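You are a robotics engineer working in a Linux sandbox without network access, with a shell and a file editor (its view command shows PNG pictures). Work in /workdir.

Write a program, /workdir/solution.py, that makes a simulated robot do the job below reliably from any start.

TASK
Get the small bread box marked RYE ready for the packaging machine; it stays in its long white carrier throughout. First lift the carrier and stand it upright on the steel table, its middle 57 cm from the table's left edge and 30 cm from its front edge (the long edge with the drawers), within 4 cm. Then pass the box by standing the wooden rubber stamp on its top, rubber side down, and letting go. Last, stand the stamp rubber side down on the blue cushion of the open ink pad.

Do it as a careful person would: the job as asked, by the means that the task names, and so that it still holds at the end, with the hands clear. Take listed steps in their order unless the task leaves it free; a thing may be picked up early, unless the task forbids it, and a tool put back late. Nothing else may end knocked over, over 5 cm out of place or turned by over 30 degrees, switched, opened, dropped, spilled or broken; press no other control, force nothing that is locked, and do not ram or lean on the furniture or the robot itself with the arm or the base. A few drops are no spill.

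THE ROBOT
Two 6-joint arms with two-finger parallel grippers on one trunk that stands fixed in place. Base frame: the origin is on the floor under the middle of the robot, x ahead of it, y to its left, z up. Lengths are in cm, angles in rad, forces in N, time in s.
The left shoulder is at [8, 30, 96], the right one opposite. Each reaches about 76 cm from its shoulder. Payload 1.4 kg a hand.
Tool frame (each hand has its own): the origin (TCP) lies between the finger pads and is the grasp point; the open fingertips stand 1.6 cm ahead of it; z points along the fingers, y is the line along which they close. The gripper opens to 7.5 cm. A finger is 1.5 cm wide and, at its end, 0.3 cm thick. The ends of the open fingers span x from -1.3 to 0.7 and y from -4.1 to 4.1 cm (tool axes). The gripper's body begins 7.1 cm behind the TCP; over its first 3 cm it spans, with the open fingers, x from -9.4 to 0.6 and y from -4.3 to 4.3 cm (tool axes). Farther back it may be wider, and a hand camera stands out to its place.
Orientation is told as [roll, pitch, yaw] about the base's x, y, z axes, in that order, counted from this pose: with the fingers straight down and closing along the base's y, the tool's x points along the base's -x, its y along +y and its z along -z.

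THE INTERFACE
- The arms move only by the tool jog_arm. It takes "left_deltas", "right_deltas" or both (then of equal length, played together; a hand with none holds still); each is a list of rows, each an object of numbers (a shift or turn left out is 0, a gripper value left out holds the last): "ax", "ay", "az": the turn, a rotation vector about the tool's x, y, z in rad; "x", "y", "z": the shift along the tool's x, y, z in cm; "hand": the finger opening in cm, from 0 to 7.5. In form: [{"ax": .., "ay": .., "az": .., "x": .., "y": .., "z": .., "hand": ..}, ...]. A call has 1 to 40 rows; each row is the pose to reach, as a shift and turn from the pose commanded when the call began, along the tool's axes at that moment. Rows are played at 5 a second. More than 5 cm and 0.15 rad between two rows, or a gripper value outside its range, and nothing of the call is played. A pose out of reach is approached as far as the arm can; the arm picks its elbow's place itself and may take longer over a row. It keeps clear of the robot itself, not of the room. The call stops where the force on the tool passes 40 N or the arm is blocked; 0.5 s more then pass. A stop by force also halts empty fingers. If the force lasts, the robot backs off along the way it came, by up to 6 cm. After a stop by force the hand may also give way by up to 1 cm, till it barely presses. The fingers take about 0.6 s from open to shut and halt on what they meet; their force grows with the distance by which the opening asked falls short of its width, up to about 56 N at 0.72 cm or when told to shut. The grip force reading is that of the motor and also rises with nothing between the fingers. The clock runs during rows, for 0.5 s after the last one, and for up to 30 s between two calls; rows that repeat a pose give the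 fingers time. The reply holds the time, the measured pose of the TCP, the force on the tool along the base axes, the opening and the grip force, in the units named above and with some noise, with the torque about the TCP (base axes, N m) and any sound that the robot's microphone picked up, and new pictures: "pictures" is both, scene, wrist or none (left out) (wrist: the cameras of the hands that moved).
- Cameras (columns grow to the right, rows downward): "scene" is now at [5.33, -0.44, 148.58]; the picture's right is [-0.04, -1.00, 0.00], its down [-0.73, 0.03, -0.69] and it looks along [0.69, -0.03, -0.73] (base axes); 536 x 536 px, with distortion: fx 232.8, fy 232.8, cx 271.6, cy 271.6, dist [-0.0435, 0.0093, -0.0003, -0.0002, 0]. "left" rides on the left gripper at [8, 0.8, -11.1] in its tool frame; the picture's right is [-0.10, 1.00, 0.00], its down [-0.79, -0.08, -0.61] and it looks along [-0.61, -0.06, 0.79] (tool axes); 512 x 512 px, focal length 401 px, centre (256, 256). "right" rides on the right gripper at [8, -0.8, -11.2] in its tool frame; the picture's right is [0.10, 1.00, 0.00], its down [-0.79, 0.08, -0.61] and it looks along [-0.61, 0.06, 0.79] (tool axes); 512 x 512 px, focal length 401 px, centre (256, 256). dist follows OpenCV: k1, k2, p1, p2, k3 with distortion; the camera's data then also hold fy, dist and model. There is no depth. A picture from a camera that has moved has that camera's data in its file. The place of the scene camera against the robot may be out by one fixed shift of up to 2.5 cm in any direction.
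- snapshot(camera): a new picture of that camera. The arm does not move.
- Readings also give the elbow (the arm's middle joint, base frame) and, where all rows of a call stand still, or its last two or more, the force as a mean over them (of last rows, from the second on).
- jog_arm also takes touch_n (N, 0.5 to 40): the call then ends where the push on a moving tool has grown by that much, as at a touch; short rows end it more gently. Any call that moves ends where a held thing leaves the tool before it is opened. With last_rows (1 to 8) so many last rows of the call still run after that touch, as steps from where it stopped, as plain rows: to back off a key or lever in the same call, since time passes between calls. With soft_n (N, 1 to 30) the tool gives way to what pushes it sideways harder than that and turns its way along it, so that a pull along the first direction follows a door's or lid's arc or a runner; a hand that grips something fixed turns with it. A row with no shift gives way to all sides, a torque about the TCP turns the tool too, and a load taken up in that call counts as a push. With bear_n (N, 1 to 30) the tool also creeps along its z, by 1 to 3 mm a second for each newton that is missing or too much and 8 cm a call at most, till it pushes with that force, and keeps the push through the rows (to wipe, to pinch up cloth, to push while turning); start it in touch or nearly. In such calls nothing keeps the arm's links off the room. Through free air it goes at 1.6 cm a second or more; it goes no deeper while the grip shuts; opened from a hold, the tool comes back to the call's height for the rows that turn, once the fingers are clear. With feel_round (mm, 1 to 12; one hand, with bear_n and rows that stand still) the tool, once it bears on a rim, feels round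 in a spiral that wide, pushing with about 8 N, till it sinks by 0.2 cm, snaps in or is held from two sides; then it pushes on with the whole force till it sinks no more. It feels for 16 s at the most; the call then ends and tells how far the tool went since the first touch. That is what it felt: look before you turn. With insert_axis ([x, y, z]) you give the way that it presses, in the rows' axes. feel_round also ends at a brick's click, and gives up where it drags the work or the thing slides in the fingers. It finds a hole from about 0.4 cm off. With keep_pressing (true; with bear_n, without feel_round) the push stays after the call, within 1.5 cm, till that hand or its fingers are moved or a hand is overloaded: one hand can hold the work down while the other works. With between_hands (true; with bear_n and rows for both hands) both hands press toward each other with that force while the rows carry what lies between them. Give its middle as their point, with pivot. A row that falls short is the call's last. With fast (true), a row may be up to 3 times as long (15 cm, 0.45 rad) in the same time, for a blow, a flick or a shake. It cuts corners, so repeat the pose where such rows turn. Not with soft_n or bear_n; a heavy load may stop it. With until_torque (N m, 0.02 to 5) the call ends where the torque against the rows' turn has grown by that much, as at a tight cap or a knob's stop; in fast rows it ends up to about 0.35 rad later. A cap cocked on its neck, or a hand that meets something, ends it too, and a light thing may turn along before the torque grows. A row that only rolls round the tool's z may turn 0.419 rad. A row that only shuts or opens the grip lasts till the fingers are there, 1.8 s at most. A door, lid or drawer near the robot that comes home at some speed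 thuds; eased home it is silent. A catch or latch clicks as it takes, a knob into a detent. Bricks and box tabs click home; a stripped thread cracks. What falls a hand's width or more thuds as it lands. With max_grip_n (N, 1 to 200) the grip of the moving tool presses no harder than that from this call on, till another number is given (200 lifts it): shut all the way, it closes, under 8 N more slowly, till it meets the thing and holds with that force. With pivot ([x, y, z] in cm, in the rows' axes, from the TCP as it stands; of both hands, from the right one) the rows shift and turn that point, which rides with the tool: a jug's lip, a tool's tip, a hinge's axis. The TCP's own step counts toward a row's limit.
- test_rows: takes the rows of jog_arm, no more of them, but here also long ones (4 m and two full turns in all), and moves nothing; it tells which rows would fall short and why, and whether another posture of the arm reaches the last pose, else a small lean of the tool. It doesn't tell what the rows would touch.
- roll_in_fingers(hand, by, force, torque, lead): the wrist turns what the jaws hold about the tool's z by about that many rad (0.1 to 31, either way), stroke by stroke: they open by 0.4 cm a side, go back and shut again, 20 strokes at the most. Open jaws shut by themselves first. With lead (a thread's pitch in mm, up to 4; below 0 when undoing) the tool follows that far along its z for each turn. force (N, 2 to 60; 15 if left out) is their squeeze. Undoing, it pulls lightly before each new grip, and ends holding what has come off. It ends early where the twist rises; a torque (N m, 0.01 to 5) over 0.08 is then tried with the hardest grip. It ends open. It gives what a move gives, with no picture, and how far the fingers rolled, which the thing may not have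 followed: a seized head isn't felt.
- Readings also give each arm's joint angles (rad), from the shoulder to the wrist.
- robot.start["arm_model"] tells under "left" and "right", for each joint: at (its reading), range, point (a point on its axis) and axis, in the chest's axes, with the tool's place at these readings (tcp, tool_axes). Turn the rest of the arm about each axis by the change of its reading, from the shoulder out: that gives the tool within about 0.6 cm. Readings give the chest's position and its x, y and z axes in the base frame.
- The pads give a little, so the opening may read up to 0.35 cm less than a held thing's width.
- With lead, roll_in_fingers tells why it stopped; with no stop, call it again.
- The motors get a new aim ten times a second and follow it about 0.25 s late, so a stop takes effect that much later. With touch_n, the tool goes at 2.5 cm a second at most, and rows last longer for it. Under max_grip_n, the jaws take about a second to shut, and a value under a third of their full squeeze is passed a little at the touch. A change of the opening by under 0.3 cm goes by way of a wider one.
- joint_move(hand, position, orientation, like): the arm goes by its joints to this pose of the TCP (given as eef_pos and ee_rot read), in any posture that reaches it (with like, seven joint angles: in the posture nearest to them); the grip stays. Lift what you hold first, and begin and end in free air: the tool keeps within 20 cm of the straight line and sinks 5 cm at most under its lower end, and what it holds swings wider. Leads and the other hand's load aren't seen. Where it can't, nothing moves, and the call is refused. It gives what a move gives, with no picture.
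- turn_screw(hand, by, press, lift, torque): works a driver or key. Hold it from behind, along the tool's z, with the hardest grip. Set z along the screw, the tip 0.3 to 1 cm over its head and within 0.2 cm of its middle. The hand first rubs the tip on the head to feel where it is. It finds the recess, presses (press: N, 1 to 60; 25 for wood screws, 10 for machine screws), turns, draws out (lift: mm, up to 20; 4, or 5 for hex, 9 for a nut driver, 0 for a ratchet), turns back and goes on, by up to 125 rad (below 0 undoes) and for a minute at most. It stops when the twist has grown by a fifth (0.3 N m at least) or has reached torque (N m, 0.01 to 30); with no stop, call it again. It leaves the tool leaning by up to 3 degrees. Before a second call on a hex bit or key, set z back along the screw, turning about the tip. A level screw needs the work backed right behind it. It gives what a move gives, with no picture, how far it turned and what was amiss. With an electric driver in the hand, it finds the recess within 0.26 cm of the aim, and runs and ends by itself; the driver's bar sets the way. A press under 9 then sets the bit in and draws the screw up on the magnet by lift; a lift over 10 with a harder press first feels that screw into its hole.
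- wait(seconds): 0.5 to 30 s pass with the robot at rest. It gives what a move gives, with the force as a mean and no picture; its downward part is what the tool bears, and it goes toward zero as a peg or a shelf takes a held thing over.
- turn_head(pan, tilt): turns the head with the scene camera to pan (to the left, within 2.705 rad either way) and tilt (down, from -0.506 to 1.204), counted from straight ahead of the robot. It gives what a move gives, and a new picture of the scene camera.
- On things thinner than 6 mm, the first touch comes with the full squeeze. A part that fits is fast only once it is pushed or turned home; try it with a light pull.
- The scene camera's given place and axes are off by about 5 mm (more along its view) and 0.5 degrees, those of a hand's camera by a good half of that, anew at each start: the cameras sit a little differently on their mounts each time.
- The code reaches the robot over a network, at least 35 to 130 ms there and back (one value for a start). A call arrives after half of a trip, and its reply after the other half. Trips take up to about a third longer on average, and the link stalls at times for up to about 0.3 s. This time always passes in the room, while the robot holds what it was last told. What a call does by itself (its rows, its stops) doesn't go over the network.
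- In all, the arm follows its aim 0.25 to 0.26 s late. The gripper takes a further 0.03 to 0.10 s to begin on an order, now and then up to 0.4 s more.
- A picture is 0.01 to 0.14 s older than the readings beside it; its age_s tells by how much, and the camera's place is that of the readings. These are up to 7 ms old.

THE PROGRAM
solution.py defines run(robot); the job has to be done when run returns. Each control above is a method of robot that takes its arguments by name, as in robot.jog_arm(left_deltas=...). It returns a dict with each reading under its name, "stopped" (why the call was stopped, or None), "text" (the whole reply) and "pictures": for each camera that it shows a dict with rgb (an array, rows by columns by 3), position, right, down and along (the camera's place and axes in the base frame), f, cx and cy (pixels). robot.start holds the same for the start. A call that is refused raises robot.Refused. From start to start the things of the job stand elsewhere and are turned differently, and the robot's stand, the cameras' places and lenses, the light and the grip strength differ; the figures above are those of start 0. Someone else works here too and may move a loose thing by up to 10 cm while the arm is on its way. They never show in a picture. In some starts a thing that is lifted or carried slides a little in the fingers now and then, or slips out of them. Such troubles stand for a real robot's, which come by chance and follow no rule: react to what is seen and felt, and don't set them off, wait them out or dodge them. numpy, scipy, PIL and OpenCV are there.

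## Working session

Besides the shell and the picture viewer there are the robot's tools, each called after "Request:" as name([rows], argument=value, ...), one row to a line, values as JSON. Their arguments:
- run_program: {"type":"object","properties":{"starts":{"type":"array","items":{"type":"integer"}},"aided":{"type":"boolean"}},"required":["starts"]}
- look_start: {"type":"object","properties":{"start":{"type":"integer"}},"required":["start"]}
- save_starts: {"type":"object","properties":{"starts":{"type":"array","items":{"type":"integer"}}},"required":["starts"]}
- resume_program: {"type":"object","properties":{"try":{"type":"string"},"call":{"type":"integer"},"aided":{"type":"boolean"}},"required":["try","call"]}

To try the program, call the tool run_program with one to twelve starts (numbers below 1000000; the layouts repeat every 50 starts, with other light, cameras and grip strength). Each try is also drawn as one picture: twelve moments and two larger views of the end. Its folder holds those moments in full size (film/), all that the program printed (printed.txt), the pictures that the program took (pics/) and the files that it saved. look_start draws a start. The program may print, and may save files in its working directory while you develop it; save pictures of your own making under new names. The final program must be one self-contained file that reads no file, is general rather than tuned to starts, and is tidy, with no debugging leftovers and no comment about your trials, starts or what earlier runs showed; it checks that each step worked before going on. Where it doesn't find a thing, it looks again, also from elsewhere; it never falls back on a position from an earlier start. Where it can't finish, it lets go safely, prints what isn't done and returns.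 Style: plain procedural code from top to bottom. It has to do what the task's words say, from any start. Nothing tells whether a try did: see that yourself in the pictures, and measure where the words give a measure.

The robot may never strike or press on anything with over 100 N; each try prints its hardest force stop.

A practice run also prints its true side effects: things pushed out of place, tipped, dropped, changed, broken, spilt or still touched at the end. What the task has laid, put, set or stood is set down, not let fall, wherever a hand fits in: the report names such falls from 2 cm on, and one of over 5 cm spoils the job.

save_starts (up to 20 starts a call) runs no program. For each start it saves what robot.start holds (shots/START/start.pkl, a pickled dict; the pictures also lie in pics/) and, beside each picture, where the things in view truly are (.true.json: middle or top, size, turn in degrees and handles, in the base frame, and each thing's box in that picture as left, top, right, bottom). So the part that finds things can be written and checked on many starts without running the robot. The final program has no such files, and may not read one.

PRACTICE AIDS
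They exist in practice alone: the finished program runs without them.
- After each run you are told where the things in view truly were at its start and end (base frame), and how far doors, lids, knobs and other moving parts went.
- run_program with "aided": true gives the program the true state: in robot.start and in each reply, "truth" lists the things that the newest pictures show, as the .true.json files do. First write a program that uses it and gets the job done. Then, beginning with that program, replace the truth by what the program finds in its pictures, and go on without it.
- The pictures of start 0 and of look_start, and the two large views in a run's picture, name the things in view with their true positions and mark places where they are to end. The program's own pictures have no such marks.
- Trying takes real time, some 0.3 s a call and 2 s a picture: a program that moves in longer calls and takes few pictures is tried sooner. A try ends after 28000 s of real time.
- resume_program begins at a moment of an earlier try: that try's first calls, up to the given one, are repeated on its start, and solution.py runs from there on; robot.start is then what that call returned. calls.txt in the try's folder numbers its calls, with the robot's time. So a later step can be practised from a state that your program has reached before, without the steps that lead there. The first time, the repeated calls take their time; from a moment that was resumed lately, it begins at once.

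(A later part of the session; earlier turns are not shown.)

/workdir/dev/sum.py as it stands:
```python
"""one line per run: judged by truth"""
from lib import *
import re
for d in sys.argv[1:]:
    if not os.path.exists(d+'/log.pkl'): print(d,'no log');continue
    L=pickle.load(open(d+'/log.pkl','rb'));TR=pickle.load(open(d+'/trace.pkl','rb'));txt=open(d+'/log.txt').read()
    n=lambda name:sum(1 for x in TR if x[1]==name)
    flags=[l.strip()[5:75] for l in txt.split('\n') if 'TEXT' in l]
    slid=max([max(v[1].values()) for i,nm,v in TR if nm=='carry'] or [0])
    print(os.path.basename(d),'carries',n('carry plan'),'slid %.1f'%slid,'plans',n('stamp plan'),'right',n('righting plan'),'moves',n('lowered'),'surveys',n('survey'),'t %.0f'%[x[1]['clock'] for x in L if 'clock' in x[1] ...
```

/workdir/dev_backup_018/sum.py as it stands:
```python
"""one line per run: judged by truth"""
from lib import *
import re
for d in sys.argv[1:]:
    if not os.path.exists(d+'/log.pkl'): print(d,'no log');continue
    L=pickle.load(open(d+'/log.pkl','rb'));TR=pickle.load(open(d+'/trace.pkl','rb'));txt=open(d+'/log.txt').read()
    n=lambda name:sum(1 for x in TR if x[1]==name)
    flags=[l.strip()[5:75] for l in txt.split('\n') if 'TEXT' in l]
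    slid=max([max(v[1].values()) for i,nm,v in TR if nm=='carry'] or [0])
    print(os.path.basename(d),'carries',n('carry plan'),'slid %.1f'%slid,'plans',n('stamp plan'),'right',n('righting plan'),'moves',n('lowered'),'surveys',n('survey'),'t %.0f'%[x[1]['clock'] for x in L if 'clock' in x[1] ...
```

Request:
run_program(starts=[51,52,53,54,55,56,57,58,59,60,61,62], aided=true)

```text
start 51: the program ran to its end; ended at 296 s after 159 calls; force stops 0; side effects: none; picture: runs/020_start51/film.png
truly, at the start (base frame, cm): walled loaf carrier middle [58.2, -15.1, 92.9], turned 0.0 degrees; buffer table top [90.0, -29.0, 86.0], turned -90.0 degrees; rubber stamp middle [55.0, 20.2, 89.9], turned -166.0 degrees; small rye bread box middle [58.7, -15.0, 92.0], turned -90.0 degrees; ink pad top [72.4, 24.5, 87.4], turned 176.0 degrees; ink pad middle [72.2, 20.9, 86.8], turned 176.0 degrees; tool drawer middle [67.5, 6.0, 74.3], slid to 0.0 (shut 0.0, open 36.0)
truly, at the end (base frame, cm): walled loaf carrier middle [78.2, -13.9, 92.9], turned 8.0 degrees; buffer table top [90.0, -29.0, 86.0], turned -90.0 degrees; rubber stamp middle [71.6, 24.6, 91.3], turned 174.0 degrees; small rye bread box middle [78.8, -13.7, 92.0], turned -82.0 degrees; ink pad top [72.4, 24.5, 87.4], turned 176.0 degrees
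truly, parts that move: tool drawer slides from 0 (shut) to 360 (open) mm: 0 at the start, 0 to 0 on the way, 0 at the end; supply drawer slides from 0 (shut) to 360 (open) mm: 0 at the start, 0 to 0 on the way, 0 at the end; feed pusher slides from 0 (shut) to 1280 (open) mm: 0 at the start, 0 to 0 on the way, 0 at the end
Done.

start 52: the program ran to its end; ended at 189 s after 113 calls; force stops 0; side effects: none; picture: runs/020_start52/film.png
truly, at the start (base frame, cm): walled loaf carrier middle [51.0, -15.1, 92.9], turned 0.0 degrees; buffer table top [80.0, -29.0, 86.0], turned -90.0 degrees; rubber stamp middle [43.5, 13.5, 89.9], turned -169.0 degrees; small rye bread box middle [51.5, -15.0, 92.0], turned -90.0 degrees; ink pad top [62.8, 23.0, 87.4], turned 41.0 degrees; ink pad middle [60.4, 25.7, 86.8], turned 41.0 degrees; tool drawer middle [57.5, 6.0, 74.3], slid to 0.0 (shut 0.0, open 36.0); small white bread box middle [78.5, 26.0, 91.5], turned -92.0 degrees
truly, at the end (base frame, cm): walled loaf carrier middle [70.5, -14.8, 92.9], turned 0.0 degrees; buffer table top [80.0, -29.0, 86.0], turned -90.0 degrees; rubber stamp middle [61.8, 22.7, 91.3], turned -141.0 degrees; small rye bread box middle [71.0, -14.7, 92.0], turned -90.0 degrees; ink pad top [62.8, 23.0, 87.4], turned 41.0 degrees
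truly, parts that move: tool drawer slides from 0 (shut) to 360 (open) mm: 0 at the start, 0 to 0 on the way, 0 at the end; supply drawer slides from 0 (shut) to 360 (open) mm: 0 at the start, 0 to 0 on the way, 0 at the end; feed pusher slides from 0 (shut) to 1280 (open) mm: 0 at the start, 0 to 0 on the way, 0 at the end
Done.

start 53: the program ran to its end; ended at 261 s after 161 calls; force stops 0; side effects: none; picture: runs/020_start53/film.png
truly, at the start (base frame, cm): walled loaf carrier middle [44.6, -10.1, 92.9], turned 0.0 degrees; buffer table top [75.0, -24.0, 86.0], turned -90.0 degrees; rubber stamp middle [40.4, 27.9, 89.9], turned 102.0 degrees; small rye bread box middle [45.1, -10.0, 92.0], turned -90.0 degrees; ink pad top [60.2, 29.2, 87.4], turned 96.0 degrees; supply drawer middle [52.5, -59.0, 74.3], slid to 0.0 (shut 0.0, open 36.0); ink pad middle [56.6, 28.8, 86.8], turned 96.0 degrees; tool drawer middle [52.5, 11.0, 74.3], slid to 0.0 (shut 0.0, open 36.0); bread block middle [75.0, -45.0, 91.9]; small white bread box middle [72.1, 31.0, 91.5], turned -92.0 degrees; writing pad middle [75.0, -65.0, 86.4], turned -94.0 degrees
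truly, at the end (base frame, cm): walled loaf carrier middle [65.8, -10.4, 92.9], turned -1.0 degrees; buffer table top [75.0, -24.0, 86.0], turned -90.0 degrees; rubber stamp middle [59.8, 29.1, 91.3], turned 94.0 degrees; small rye bread box middle [66.2, -10.2, 92.0], turned -91.0 degrees; ink pad top [60.2, 29.2, 87.4], turned 96.0 degrees; ink pad middle [56.6, 28.8, 86.8], turned 96.0 degrees; supply drawer middle [52.5, -59.0, 74.3], slid to 0.0 (shut 0.0, open 36.0)
truly, parts that move: supply drawer slides from 0 (shut) to 360 (open) mm: 0 at the start, 0 to 0 on the way, 0 at the end; tool drawer slides from 0 (shut) to 360 (open) mm: 0 at the start, 0 to 0 on the way, 0 at the end; feed pusher slides from 0 (shut) to 1280 (open) mm: 0 at the start, 0 to 0 on the way, 0 at the end
Done.

start 54: the program ran to its end; ended at 206 s after 120 calls; force stops 0; side effects: none; picture: runs/020_start54/film.png
truly, at the start (base frame, cm): walled loaf carrier middle [49.5, -4.2, 92.9], turned 0.0 degrees; buffer table top [75.0, -24.0, 86.0], turned -90.0 degrees; rubber stamp middle [40.5, 27.9, 89.9], turned 60.0 degrees; small rye bread box middle [50.0, -4.1, 92.0], turned -90.0 degrees; ink pad top [71.1, 22.8, 87.4], turned 179.0 degrees; tool drawer middle [52.5, 11.0, 74.3], slid to 0.0 (shut 0.0, open 36.0); supply drawer middle [52.5, -59.0, 74.3], slid to 0.0 (shut 0.0, open 36.0); bread block middle [75.0, -45.0, 91.9]; ink pad middle [71.0, 19.2, 86.8], turned 179.0 degrees
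truly, at the end (base frame, cm): walled loaf carrier middle [66.0, -10.0, 92.9], turned -1.0 degrees; buffer table top [75.0, -24.0, 86.0], turned -90.0 degrees; rubber stamp middle [69.4, 23.2, 91.3], turned -3.0 degrees; small rye bread box middle [66.5, -9.9, 92.0], turned -91.0 degrees; ink pad top [71.1, 22.8, 87.4], turned 179.0 degrees
truly, parts that move: tool drawer slides from 0 (shut) to 360 (open) mm: 0 at the start, 0 to 0 on the way, 0 at the end; supply drawer slides from 0 (shut) to 360 (open) mm: 0 at the start, 0 to 0 on the way, 0 at the end; feed pusher slides from 0 (shut) to 1280 (open) mm: 0 at the start, 0 to 0 on the way, 0 at the end
Done.

start 55: the program ran to its end; ended at 198 s after 122 calls; force stops 0; side effects: none; picture: runs/020_start55/film.png
truly, at the start (base frame, cm): walled loaf carrier middle [54.5, -16.2, 92.9], turned 0.0 degrees; buffer table top [80.0, -39.0, 86.0], turned -90.0 degrees; rubber stamp middle [47.2, 17.5, 89.9], turned 154.0 degrees; small rye bread box middle [55.0, -16.1, 92.0], turned -90.0 degrees; ink pad top [66.6, 11.4, 87.4], turned 72.0 degrees; ink pad middle [63.2, 12.5, 86.8], turned 72.0 degrees; tool drawer middle [57.5, -4.0, 74.3], slid to 0.0 (shut 0.0, open 36.0); small white bread box middle [82.0, 24.9, 91.5], turned -92.0 degrees
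truly, at the end (base frame, cm): walled loaf carrier middle [70.0, -23.8, 92.9], turned 0.0 degrees; buffer table top [80.0, -39.0, 86.0], turned -90.0 degrees; rubber stamp middle [66.5, 11.7, 91.3], turned 71.0 degrees; small rye bread box middle [70.5, -23.6, 92.0], turned -90.0 degrees; ink pad top [66.6, 11.4, 87.4], turned 72.0 degrees
truly, parts that move: tool drawer slides from 0 (shut) to 360 (open) mm: 0 at the start, 0 to 0 on the way, 0 at the end; supply drawer slides from 0 (shut) to 360 (open) mm: 0 at the start, 0 to 0 on the way, 0 at the end; feed pusher slides from 0 (shut) to 1280 (open) mm: 0 at the start, 0 to 0 on the way, 0 at the end
Done.

start 56: the program ran to its end; ended at 200 s after 113 calls; force stops 0; side effects: none; picture: runs/020_start56/film.png
truly, at the start (base frame, cm): walled loaf carrier middle [49.5, 1.3, 92.9], turned 0.0 degrees; buffer table top [75.0, -19.0, 86.0], turned -90.0 degrees; rubber stamp middle [40.4, 36.4, 89.9], turned 103.0 degrees; small rye bread box middle [50.0, 1.4, 92.0], turned -90.0 degrees; tool drawer middle [52.5, 16.0, 74.3], slid to 0.0 (shut 0.0, open 36.0); supply drawer middle [52.5, -54.0, 74.3], slid to 0.0 (shut 0.0, open 36.0); ink pad middle [58.9, 38.7, 86.8], turned 91.0 degrees; bread block middle [75.0, -40.0, 91.9]
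truly, at the end (base frame, cm): walled loaf carrier middle [65.8, -5.4, 92.9], turned -2.0 degrees; buffer table top [75.0, -19.0, 86.0], turned -90.0 degrees; rubber stamp middle [61.8, 38.6, 91.3], turned 90.0 degrees; small rye bread box middle [66.3, -5.3, 92.0], turned -92.0 degrees; ink pad top [62.5, 38.7, 87.4], turned 91.0 degrees; ink pad middle [58.9, 38.7, 86.8], turned 91.0 degrees; supply drawer middle [52.5, -54.0, 74.3], slid to 0.0 (shut 0.0, open 36.0)
truly, parts that move: tool drawer slides from 0 (shut) to 360 (open) mm: 0 at the start, 0 to 0 on the way, 0 at the end; supply drawer slides from 0 (shut) to 360 (open) mm: 0 at the start, 0 to 0 on the way, 0 at the end; feed pusher slides from 0 (shut) to 1280 (open) mm: 0 at the start, 0 to 0 on the way, 0 at the end
Done.

start 57: the program ran to its end; ended at 208 s after 123 calls; force stops 0; side effects: none; picture: runs/020_start57/film.png
truly, at the start (base frame, cm): walled loaf carrier middle [44.4, -15.1, 92.9], turned 0.0 degrees; buffer table top [75.0, -29.0, 86.0], turned -90.0 degrees; rubber stamp middle [40.3, 20.8, 89.9], turned -175.0 degrees; small rye bread box middle [44.9, -15.0, 92.0], turned -90.0 degrees; ink pad top [58.1, 22.2, 87.4], turned 174.0 degrees; ink pad middle [57.7, 18.6, 86.8], turned 174.0 degrees; tool drawer middle [52.5, 6.0, 74.3], slid to 0.0 (shut 0.0, open 36.0); supply drawer middle [52.5, -64.0, 74.3], slid to 0.0 (shut 0.0, open 36.0); small white bread box middle [71.9, 26.0, 91.5], turned -92.0 degrees; bread block middle [75.0, -50.0, 91.9]
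truly, at the end (base frame, cm): walled loaf carrier middle [65.8, -16.0, 92.9], turned 0.0 degrees; buffer table top [75.0, -29.0, 86.0], turned -90.0 degrees; rubber stamp middle [56.9, 22.3, 91.3], turned 174.0 degrees; small rye bread box middle [66.3, -15.8, 92.0], turned -90.0 degrees; ink pad top [58.1, 22.2, 87.4], turned 174.0 degrees; ink pad middle [57.7, 18.6, 86.8], turned 174.0 degrees
truly, parts that move: tool drawer slides from 0 (shut) to 360 (open) mm: 0 at the start, 0 to 0 on the way, 0 at the end; supply drawer slides from 0 (shut) to 360 (open) mm: 0 at the start, 0 to 0 on the way, 0 at the end; feed pusher slides from 0 (shut) to 1280 (open) mm: 0 at the start, 0 to 0 on the way, 0 at the end
Done.

start 58: the program ran to its end; ended at 235 s after 137 calls; force stops 0; side effects: none; picture: runs/020_start58/film.png
truly, at the start (base frame, cm): walled loaf carrier middle [49.5, -5.4, 92.9], turned 0.0 degrees; buffer table top [75.0, -29.0, 86.0], turned -90.0 degrees; rubber stamp middle [39.4, 24.2, 89.9], turned 49.0 degrees; small rye bread box middle [50.0, -5.3, 92.0], turned -90.0 degrees; ink pad top [56.2, 32.3, 87.4], turned -85.0 degrees; ink pad middle [59.8, 32.6, 86.8], turned -85.0 degrees; tool drawer middle [52.5, 6.0, 74.3], slid to 0.0 (shut 0.0, open 36.0); small white bread box middle [77.0, 35.7, 91.5], turned -92.0 degrees; supply drawer middle [52.5, -64.0, 74.3], slid to 0.0 (shut 0.0, open 36.0)
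truly, at the end (base frame, cm): walled loaf carrier middle [65.8, -14.7, 92.9], turned 0.0 degrees; buffer table top [75.0, -29.0, 86.0], turned -90.0 degrees; rubber stamp middle [56.2, 32.4, 91.3], turned 94.0 degrees; small rye bread box middle [66.3, -14.5, 92.0], turned -90.0 degrees; ink pad top [56.2, 32.3, 87.4], turned -85.0 degrees; ink pad middle [59.8, 32.6, 86.8], turned -85.0 degrees
truly, parts that move: tool drawer slides from 0 (shut) to 360 (open) mm: 0 at the start, 0 to 0 on the way, 0 at the end; supply drawer slides from 0 (shut) to 360 (open) mm: 0 at the start, 0 to 0 on the way, 0 at the end; feed pusher slides from 0 (shut) to 1280 (open) mm: 0 at the start, 0 to 0 on the way, 0 at the end
Done.

start 59: the program ran to its end; ended at 188 s after 113 calls; force stops 0; side effects: none; picture: runs/020_start59/film.png
truly, at the start (base frame, cm): walled loaf carrier middle [44.8, -5.1, 92.9], turned 0.0 degrees; buffer table top [75.0, -19.0, 86.0], turned -90.0 degrees; rubber stamp middle [40.9, 24.4, 89.9], turned -150.0 degrees; small rye bread box middle [45.3, -5.0, 92.0], turned -90.0 degrees; ink pad top [60.5, 26.1, 87.4], turned 97.0 degrees; supply drawer middle [52.5, -54.0, 74.3], slid to 0.0 (shut 0.0, open 36.0); ink pad middle [56.9, 25.7, 86.8], turned 97.0 degrees; tool drawer middle [52.5, 16.0, 74.3], slid to 0.0 (shut 0.0, open 36.0); bread block middle [75.0, -40.0, 91.9]; writing pad middle [75.0, -60.0, 86.4], turned -94.0 degrees; small white bread box middle [72.3, 36.0, 91.5], turned -92.0 degrees
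truly, at the end (base frame, cm): walled loaf carrier middle [65.8, -5.2, 92.9], turned 0.0 degrees; buffer table top [75.0, -19.0, 86.0], turned -90.0 degrees; rubber stamp middle [60.0, 26.2, 91.3], turned -84.0 degrees; small rye bread box middle [66.3, -5.0, 92.0], turned -90.0 degrees; ink pad top [60.5, 26.1, 87.4], turned 97.0 degrees; supply drawer middle [52.5, -54.0, 74.3], slid to 0.0 (shut 0.0, open 36.0); ink pad middle [56.9, 25.7, 86.8], turned 97.0 degrees
truly, parts that move: supply drawer slides from 0 (shut) to 360 (open) mm: 0 at the start, 0 to 0 on the way, 0 at the end; tool drawer slides from 0 (shut) to 360 (open) mm: 0 at the start, 0 to 0 on the way, 0 at the end; feed pusher slides from 0 (shut) to 1280 (open) mm: 0 at the start, 0 to 0 on the way, 0 at the end
Done.

start 60: the program ran to its end; ended at 202 s after 113 calls; force stops 0; side effects: none; picture: runs/020_start60/film.png
truly, at the start (base frame, cm): walled loaf carrier middle [49.5, 1.1, 92.9], turned 0.0 degrees; buffer table top [75.0, -24.0, 86.0], turned -90.0 degrees; rubber stamp middle [40.5, 29.9, 89.9], turned -14.0 degrees; small rye bread box middle [50.0, 1.2, 92.0], turned -90.0 degrees; ink pad top [62.7, 20.3, 87.4], turned -84.0 degrees; ink pad middle [66.3, 20.7, 86.8], turned -84.0 degrees; tool drawer middle [52.5, 11.0, 74.3], slid to 0.0 (shut 0.0, open 36.0); supply drawer middle [52.5, -59.0, 74.3], slid to 0.0 (shut 0.0, open 36.0); bread block middle [75.0, -45.0, 91.9]; small white bread box middle [77.0, 42.2, 91.5], turned -92.0 degrees
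truly, at the end (base frame, cm): walled loaf carrier middle [65.5, -10.1, 92.9], turned 4.0 degrees; buffer table top [75.0, -24.0, 86.0], turned -90.0 degrees; rubber stamp middle [62.1, 20.6, 91.3], turned -84.0 degrees; small rye bread box middle [65.9, -9.9, 92.0], turned -86.0 degrees; ink pad top [62.7, 20.3, 87.4], turned -84.0 degrees; supply drawer middle [52.5, -59.0, 74.3], slid to 0.0 (shut 0.0, open 36.0)
truly, parts that move: tool drawer slides from 0 (shut) to 360 (open) mm: 0 at the start, 0 to 0 on the way, 0 at the end; supply drawer slides from 0 (shut) to 360 (open) mm: 0 at the start, 0 to 0 on the way, 0 at the end; feed pusher slides from 0 (shut) to 1280 (open) mm: 0 at the start, 0 to 0 on the way, 0 at the end
Done.

start 61: the program ran to its end; ended at 168 s after 97 calls; force stops 0; side effects: none; picture: runs/020_start61/film.png
truly, at the start (base frame, cm): walled loaf carrier middle [41.9, -10.1, 92.9], turned 0.0 degrees; buffer table top [75.0, -24.0, 86.0], turned -90.0 degrees; rubber stamp middle [40.5, 21.2, 89.9], turned -164.0 degrees; small rye bread box middle [42.4, -10.0, 92.0], turned -90.0 degrees; ink pad top [49.8, 21.0, 87.4], turned -90.0 degrees; ink pad middle [53.4, 21.0, 86.8], turned -90.0 degrees; tool drawer middle [52.5, 11.0, 74.3], slid to 0.0 (shut 0.0, open 36.0); supply drawer middle [52.5, -59.0, 74.3], slid to 0.0 (shut 0.0, open 36.0); small white bread box middle [69.4, 31.0, 91.5], turned -92.0 degrees; bread block middle [75.0, -45.0, 91.9]; writing pad middle [75.0, -65.0, 86.4], turned -94.0 degrees
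truly, at the end (base frame, cm): walled loaf carrier middle [65.9, -9.6, 92.9], turned 0.0 degrees; buffer table top [75.0, -24.0, 86.0], turned -90.0 degrees; rubber stamp middle [49.1, 19.7, 91.3], turned -91.0 degrees; small rye bread box middle [66.4, -9.5, 92.0], turned -90.0 degrees; ink pad top [49.8, 21.0, 87.4], turned -90.0 degrees; ink pad middle [53.4, 21.0, 86.8], turned -90.0 degrees; supply drawer middle [52.5, -59.0, 74.3], slid to 0.0 (shut 0.0, open 36.0)
truly, parts that move: tool drawer slides from 0 (shut) to 360 (open) mm: 0 at the start, 0 to 0 on the way, 0 at the end; supply drawer slides from 0 (shut) to 360 (open) mm: 0 at the start, 0 to 0 on the way, 0 at the end; feed pusher slides from 0 (shut) to 1280 (open) mm: 0 at the start, 0 to 0 on the way, 0 at the end
Done.

start 62: the program ran to its end; ended at 499 s after 261 calls; force stops 0; side effects: none; picture: runs/020_start62/film.png
truly, at the start (base frame, cm): walled loaf carrier middle [49.5, 0.7, 92.9], turned 0.0 degrees; buffer table top [75.0, -24.0, 86.0], turned -90.0 degrees; rubber stamp middle [47.4, 37.5, 89.9], turned -170.0 degrees; small rye bread box middle [50.0, 0.8, 92.0], turned -90.0 degrees; ink pad top [58.8, 26.9, 87.4], turned -3.0 degrees; ink pad middle [59.0, 30.5, 86.8], turned -3.0 degrees; tool drawer middle [52.5, 11.0, 74.3], slid to 0.0 (shut 0.0, open 36.0); supply drawer middle [52.5, -59.0, 74.3], slid to 0.0 (shut 0.0, open 36.0); bread block middle [75.0, -45.0, 91.9]; small white bread box middle [77.0, 41.8, 91.5], turned -92.0 degrees
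truly, at the end (base frame, cm): walled loaf carrier middle [65.7, -9.5, 92.9], turned 2.0 degrees; buffer table top [75.0, -24.0, 86.0], turned -90.0 degrees; rubber stamp middle [58.5, 27.7, 91.3], turned -4.0 degrees; small rye bread box middle [66.2, -9.4, 92.0], turned -88.0 degrees; ink pad top [58.8, 26.9, 87.4], turned -3.0 degrees; supply drawer middle [52.5, -59.0, 74.3], slid to 0.0 (shut 0.0, open 36.0)
truly, parts that move: tool drawer slides from 0 (shut) to 360 (open) mm: 0 at the start, 0 to 0 on the way, 0 at the end; supply drawer slides from 0 (shut) to 360 (open) mm: 0 at the start, 0 to 0 on the way, 0 at the end; feed pusher slides from 0 (shut) to 1280 (open) mm: 0 at the start, 0 to 0 on the way, 0 at the end
Done.
```

```bash
cd /workdir/dev; python3 sum.py ../runs/020_*; grep -E "TEXT|stamp plan|righting|on cushion|stamp first|stamp put|= rubber.*t[1-9][0-9]|>> survey" ../runs/020_start62/log.txt | cut -c1-170
```

```text
020_start51 carries 3 slid 5.4 plans 3 right 0 moves 3 surveys 6 t 296 [] 
020_start52 carries 1 slid 0.1 plans 3 right 0 moves 3 surveys 4 t 188 [] 
020_start53 carries 3 slid 3.6 plans 3 right 0 moves 3 surveys 6 t 261 ['stopped in row 2 (right hand): the held thing left the tool; the comma', 'stopped in row 2 (left hand): the held thing left the tool; the comman'] 
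020_start54 carries 1 slid 0.1 plans 3 right 0 moves 3 surveys 4 t 206 [] 
020_start55 carries 1 slid 0.0 plans 3 right 0 moves 3 surveys 4 t 198 [] 
020_start56 carries 1 slid 0.0 plans 3 right 0 moves 3 surveys 4 t 200 [] 
020_start57 carries 1 slid 0.5 plans 3 right 0 moves 3 surveys 4 t 208 [] 
020_start58 carries 2 slid 3.6 plans 3 right 0 moves 3 surveys 5 t 235 ['stopped in row 1 (right hand): the held thing left the tool; the comma'] 
020_start59 carries 1 slid 0.0 plans 3 right 0 moves 3 surveys 4 t 188 [] 
020_start60 carries 1 slid 0.0 plans 3 right 0 moves 3 surveys 4 t 202 [] 
020_start61 carries 1 slid 0.0 plans 2 right 0 moves 2 surveys 4 t 168 [] 
020_start62 carries 2 slid 3.6 plans 8 right 2 moves 6 surveys 10 t 499 ['stopped in row 1 (left hand): the held thing left the tool; the comman', 'stopped in row 8 (right hand): the held thing left the tool; the comma', 'stopped in row 8 (right hand): the held thing left the tool; the comma'] 
>> survey {carrier: <49.9 0.3 86.0 y0 t0>, lid: <50.4 0.4 97.5 y-0 t0>, cushion: <59.2 26.9 87.4 y-1 t0>, boxes: (<77.6 41.7 86.0 y-1 t0>, <76.6 -46.0 86.0 y11 t0>), stam
   TEXT stopped in row 1 (left hand): the held thing left the tool; the commanded pose is now the measured one
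>> survey {carrier: <50.0 0.8 86.0 y0 t0>, lid: <50.5 0.9 97.5 y0 t0>, cushion: <59.9 27.5 87.4 y-1 t0>, boxes: (<78.3 42.5 86.0 y-1 t0>, <77.3 -45.2 86.0 y10 t0>), stamp
>> survey {carrier: <66.9 -9.0 86.0 y2 t0>, lid: <67.5 -8.6 97.5 y-1 t0>, cushion: <59.8 27.6 87.4 y-1 t0>, boxes: (<78.2 42.7 86.0 y-2 t0>, <77.2 -44.9 86.0 y10 t0>, <79
>> stamp plan (left, table, [49.14, 0.31, 86.0], 35, 10, -40, 16.74)
>> stamp first (<47.1 37.1 83.6 y11 t5>, 0.83)
>> stamp put (<49.8 0.2 84.0 y142 t3>, 0.82)
>> stamp plan (right, lid, [66.18, -9.09, 97.5], 30, 40, 20, 13.73)
>> stamp first (<49.0 1.4 87.0 y136 t6>, 0.94)
   TEXT stopped in row 8 (right hand): the held thing left the tool; the commanded pose is now the measured one
      = rubber stamp [43.1, 5.8, 88.2] y-60.0 t108
>> survey {carrier: <67.0 -9.0 86.0 y2 t0>, lid: <67.5 -8.6 97.5 y-1 t0>, cushion: <59.8 27.6 87.4 y-1 t0>, boxes: (<78.2 42.7 86.0 y-2 t0>, <77.2 -44.9 86.0 y10 t0>, <79
>> stamp plan (right, lid, [66.18, -9.09, 97.5], 26, 20, 20, 13.28)
>> stamp first (<45.6 4.2 89.7 y-59 t100>, 0.90)
>> survey {carrier: <66.9 -9.0 86.0 y2 t0>, lid: <67.5 -8.6 97.5 y-1 t0>, cushion: <59.8 27.6 87.4 y-1 t0>, boxes: (<78.2 42.7 86.0 y-2 t0>, <77.2 -44.8 86.0 y10 t0>, <79
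>> righting plan (10.20, left, table, [39.86, 27.52, 88.63], 100.00, 87.85, 100.00, -34.18)
>> stamp first (<44.9 3.9 89.0 y-63 t106>, 0.83)
      = rubber stamp [42.7, 5.7, 88.2] y-56.0 t109
      = rubber stamp [42.3, 5.9, 89.8] y-59.0 t107
      = rubber stamp [43.4, 27.8, 88.8] y-163.0 t101
      = rubber stamp [43.3, 27.9, 88.7] y-164.0 t101
      = rubber stamp [43.1, 27.9, 88.5] y-176.0 t103
      = rubber stamp [43.1, 27.9, 88.4] y180.0 t105
      = rubber stamp [43.3, 27.8, 88.3] y172.0 t109
      = rubber stamp [43.3, 27.8, 88.3] y171.0 t110
      = rubber stamp [43.2, 28.0, 88.2] y-180.0 t108
>> survey {carrier: <66.9 -9.0 86.0 y2 t0>, lid: <67.5 -8.6 97.5 y-1 t0>, cushion: <59.8 27.6 87.4 y-1 t0>, boxes: (<78.2 42.7 86.0 y-2 t0>, <77.2 -44.9 86.0 y9 t0>, <79.
>> stamp plan (right, lid, [67.51, -8.63, 97.5], 22, 40, 20, 14.91)
>> stamp first (<39.0 29.4 91.3 y158 t112>, 0.86)
>> survey {carrier: <67.0 -9.0 86.0 y2 t0>, lid: <67.5 -8.6 97.5 y-1 t0>, cushion: <59.8 27.6 87.4 y-1 t0>, boxes: (<78.2 42.7 86.0 y-2 t0>, <77.2 -44.8 86.0 y10 t0>, <79
>> righting plan (0.97, left, table, [43.14, 0.29, 86.0], 100.00, -1.43, -5.37, 0.00)
>> stamp first (<39.2 28.0 87.1 y179 t110>, 0.80)
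      = rubber stamp [43.2, 28.1, 88.2] y-179.0 t109
      = rubber stamp [43.1, 28.1, 89.9] y-177.0 t106
      = rubber stamp [41.3, 1.6, 92.6] y0.0 t10
      = rubber stamp [41.3, 1.6, 92.0] y0.0 t12
      = rubber stamp [41.3, 1.5, 90.5] y0.0 t13
      = rubber stamp [41.6, 1.1, 90.4] y0.0 t13
      = rubber stamp [41.5, 1.1, 90.4] y0.0 t12
>> stamp put (<43.1 3.1 85.2 y1 t1>, 0.84)
>> stamp plan (right, lid, [66.18, -9.1, 97.5], 26, 30, 20, 13.49)
>> stamp first (<41.4 3.4 86.9 y175 t8>, 0.89)
>> stamp put (<65.8 -10.4 98.5 y166 t8>, 0.83)
>> survey {carrier: <66.9 -9.0 86.0 y2 t0>, lid: <67.4 -8.6 97.5 y-1 t0>, cushion: <59.8 27.6 87.4 y-1 t0>, boxes: (<78.2 42.7 86.0 y-2 t0>, <77.1 -44.9 86.0 y10 t0>, <79
>> stamp plan (right, table, [49.11, 9.31, 86.0], 30, 20, 30, 8.31)
>> stamp first (<65.9 -10.0 98.1 y164 t7>, 0.85)
   TEXT stopped in row 8 (right hand): the held thing left the tool; the commanded pose is now the measured one
>> survey {carrier: <67.0 -9.0 86.0 y2 t0>, lid: <67.5 -8.6 97.5 y-1 t0>, cushion: <59.8 27.6 87.4 y-1 t0>, boxes: (<78.2 42.7 86.0 y-2 t0>, <77.2 -44.9 86.0 y10 t0>)}
>> stamp plan (right, table, [43.19, -17.71, 86.0], 26, 20, 0, 9.13)
>> stamp first (<65.0 -9.4 98.0 y149 t7>, 0.88)
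>> stamp put (<44.0 -17.5 86.7 y128 t9>, 0.92)
>> stamp plan (left, cushion, [59.77, 27.61, 87.4], 35, -50, 0, 3.17)
>> stamp first (<43.6 -17.2 84.2 y133 t4>, 0.83)
>> stamp put (<58.7 27.8 85.3 y178 t5>, 0.75)
>> on cushion ([0.17, 0.68, -0.14], 179.16, -0.36, [-1.71, -0.78])
>> survey {carrier: <67.0 -9.0 86.0 y2 t0>, lid: <67.5 -8.6 97.5 y-1 t0>, boxes: (<78.2 42.6 86.0 y-2 t0>, <77.2 -44.9 86.0 y10 t0>, <79.8 -10.1 86.0 y3 t0>)}
```

```bash
cd /workdir/dev; for r in 53 58 62; do echo == $r; grep -v "snapshot\|bread" ../runs/020_start$r/log.txt | grep -B9 -A3 "left the tool" | head -30 | cut -c1-140; done; grep "off goal\|>> carry (" ../runs/020_start51/log.txt | cut -c1-120
```

```text
== 53
#22 l [47.1, 9.0, 99.4] dip 35 hd -1 q 1.85 Fz -6 w 0.78 t 34
#22 r [46.4, -28.4, 101.5] dip 27 hd 1 q 2.24 Fz -8 w 0.78 t 34
      = walled loaf carrier [48.5, -10.1, 96.8] y0.0 t1
>> carry ({left: 0.85, right: 1.67}, {left: 0.04, right: 0.00})
#25 l [51.0, 9.4, 98.0] dip 37 hd -2 q 1.70 Fz -4 w 0.77 t 36
#25 r [52.6, -28.2, 105.8] dip 19 hd 1 q 2.06 Fz -1 w 0.00 t 36
      = walled loaf carrier [52.2, -9.4, 94.2] y-1.0 t4
>> carry ({left: 0.85, right: 1.67}, {left: 0.19, right: 3.60})
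#27 l [50.7, 9.5, 97.5] dip 38 hd -1 q 1.71 Fz -1 w 0.78 t 37
   TEXT stopped in row 2 (right hand): the held thing left the tool; the commanded pose is now the measured one
      = walled loaf carrier [52.1, -9.4, 94.1] y0.0 t3
#28 l [51.1, 9.0, 95.4] dip 37 hd -1 q 1.77 Fz -1 w 0.79 t 38
      = walled loaf carrier [52.5, -10.0, 93.0] y0.0 t0
--
#45 l [51.0, 9.0, 96.0] dip 36 hd -1 q 1.78 Fz -9 w 0.78 t 67
#45 r [50.2, -28.4, 98.1] dip 29 hd 1 q 2.17 Fz -8 w 0.78 t 67
      = walled loaf carrier [52.2, -10.1, 93.4] y0.0 t1
>> carry ({left: 0.88, right: 1.71}, {left: 0.03, right: 0.00})
#48 l [52.5, 8.1, 102.5] dip 29 hd -1 q 1.69 Fz -2 w 0.00 t 69
#48 r [49.9, -28.8, 99.4] dip 31 hd 1 q 2.11 Fz -10 w 0.79 t 69
      = walled loaf carrier [51.9, -10.7, 93.9] y-1.0 t3
>> carry ({left: 0.88, right: 1.71}, {left: 3.60, right: 0.08})
#50 r [49.5, -29.0, 98.5] dip 33 hd 0 q 2.12 Fz -3 w 0.78 t 70
   TEXT stopped in row 2 (left hand): the held thing left the tool; the commanded pose is now the measured one
      = walled loaf carrier [51.7, -10.7, 93.6] y-2.0 t4
#51 r [49.7, -29.0, 97.7] dip 32 hd 0 q 2.15 Fz 1 w 0.78 t 71
      = walled loaf carrier [51.8, -10.6, 93.2] y-1.0 t2
== 58
#17 l [47.4, 13.6, 97.3] dip 31 hd 1 q 2.09 Fz -7 w 0.77 t 33
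#17 r [49.0, -23.9, 97.6] dip 31 hd 0 q 2.17 Fz -9 w 0.80 t 33
      = walled loaf carrier [49.5, -5.5, 94.0] y0.0 t1
>> carry ({left: 1.01, right: 1.25}, {left: 0.02, right: 0.00})
#20 l [47.1, 13.7, 98.4] dip 32 hd 1 q 2.04 Fz -12 w 0.77 t 35
#20 r [50.5, -23.6, 104.2] dip 23 hd 1 q 2.09 Fz -3 w 0.00 t 35
      = walled loaf carrier [49.2, -5.1, 94.0] y0.0 t3
>> carry ({left: 1.01, right: 1.25}, {left: 0.05, right: 3.60})
#22 l [46.8, 13.9, 97.6] dip 34 hd 1 q 2.05 Fz -2 w 0.80 t 36
   TEXT stopped in row 1 (right hand): the held thing left the tool; the commanded pose is now the measured one
      = walled loaf carrier [49.0, -5.0, 93.7] y1.0 t3
#23 l [46.9, 13.7, 96.1] dip 33 hd 2 q 2.10 Fz 0 w 0.80 t 37
      = walled loaf carrier [49.2, -5.3, 92.9] y0.0 t0
== 62
#17 l [48.2, 20.1, 95.8] dip 37 hd 2 q 2.09 Fz -8 w 0.79 t 32
#17 r [47.9, -17.5, 98.5] dip 29 hd -4 q 2.16 Fz -10 w 0.79 t 32
      = walled loaf carrier [49.5, 0.9, 94.1] y0.0 t0
>> carry ({left: 0.91, right: 1.28}, {left: 0.00, right: 0.01})
#20 l [49.9, 19.5, 102.0] dip 30 hd 1 q 1.99 Fz -0 w 0.00 t 34
#20 r [47.7, -17.9, 99.4] dip 31 hd -3 q 2.11 Fz -11 w 0.79 t 34
      = walled loaf carrier [48.9, 0.2, 94.0] y1.0 t3
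>> carry ({left: 0.91, right: 1.28}, {left: 3.60, right: 0.11})
#22 r [47.3, -17.9, 98.6] dip 32 hd -4 q 2.11 Fz -4 w 0.79 t 34
   TEXT stopped in row 1 (left hand): the held thing left the tool; the commanded pose is now the measured one
      = walled loaf carrier [48.8, 0.2, 93.8] y0.0 t3
#23 r [47.4, -17.8, 97.2] dip 32 hd -4 q 2.17 Fz -0 w 0.79 t 36
      = walled loaf carrier [48.9, 0.4, 93.1] y0.0 t1
--
>> stamp near (<48.6 1.3 86.9 y137 t8>, 0.89)
#94 r [49.3, 0.8, 92.8] dip 30 hd 40 q 1.89 Fz -0 w 7.50 t 138
>> stamp near (<48.6 1.6 86.9 y137 t7>, 0.75)
#96 r [49.4, 0.8, 92.8] dip 30 hd 40 q 1.89 Fz 0 w 2.83 t 141
      = rubber stamp [49.1, -0.3, 89.9] y140.0 t0
#97 r [49.4, 0.8, 94.2] dip 32 hd 40 q 1.83 Fz -3 w 2.83 t 142
      = rubber stamp [49.0, -0.3, 91.3] y140.0 t2
>> stamp held (<48.4 1.1 88.4 y137 t8>, 0.87)
#99 r [52.4, -8.9, 102.9] dip 31 hd 28 q 1.72 Fz 2 w 0.00 t 145
   TEXT stopped in row 8 (right hand): the held thing left the tool; the commanded pose is now the measured one
      = rubber stamp [43.1, 5.8, 88.2] y-60.0 t108
#100 r [52.3, -8.8, 102.8] dip 30 hd 28 q 1.72 Fz 1 w 0.00 t 146
#101 r [52.3, -8.9, 102.7] dip 31 hd 28 q 1.73 Fz 1 w 7.47 t 148
--
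#195 r [66.3, -11.1, 104.3] dip 29 hd 20 q 0.93 Fz -3 w 7.50 t 369
#196 r [66.2, -10.9, 104.3] dip 29 hd 20 q 0.93 Fz 3 w 7.50 t 370
>> carry ({left: 3.68, right: 5.30}, {left: 0.00, right: 5.39})
>> off goal [-23.43, -0.35, 0.0]
>> carry ({left: 3.59, right: 5.36}, {left: 0.00, right: 0.00})
>> carry ({left: 3.59, right: 5.36}, {left: 0.00, right: 0.02})
>> carry ({left: 3.59, right: 5.36}, {left: 0.03, right: 5.43})
>> off goal [-20.83, -0.75, 0.0]
>> carry ({left: 3.58, right: 5.22}, {left: 0.00, right: 0.00})
>> carry ({left: 3.58, right: 5.22}, {left: 0.00, right: 0.00})
>> carry ({left: 3.58, right: 5.22}, {left: 0.02, right: 0.00})
>> carry ({left: 3.58, right: 5.22}, {left: 0.03, right: 0.00})
>> carry ({left: 3.58, right: 5.22}, {left: 0.06, right: 0.01})
>> carry ({left: 3.58, right: 5.22}, {left: 0.10, right: 0.00})
>> off goal [-2.65, 1.25, 0.0]
```

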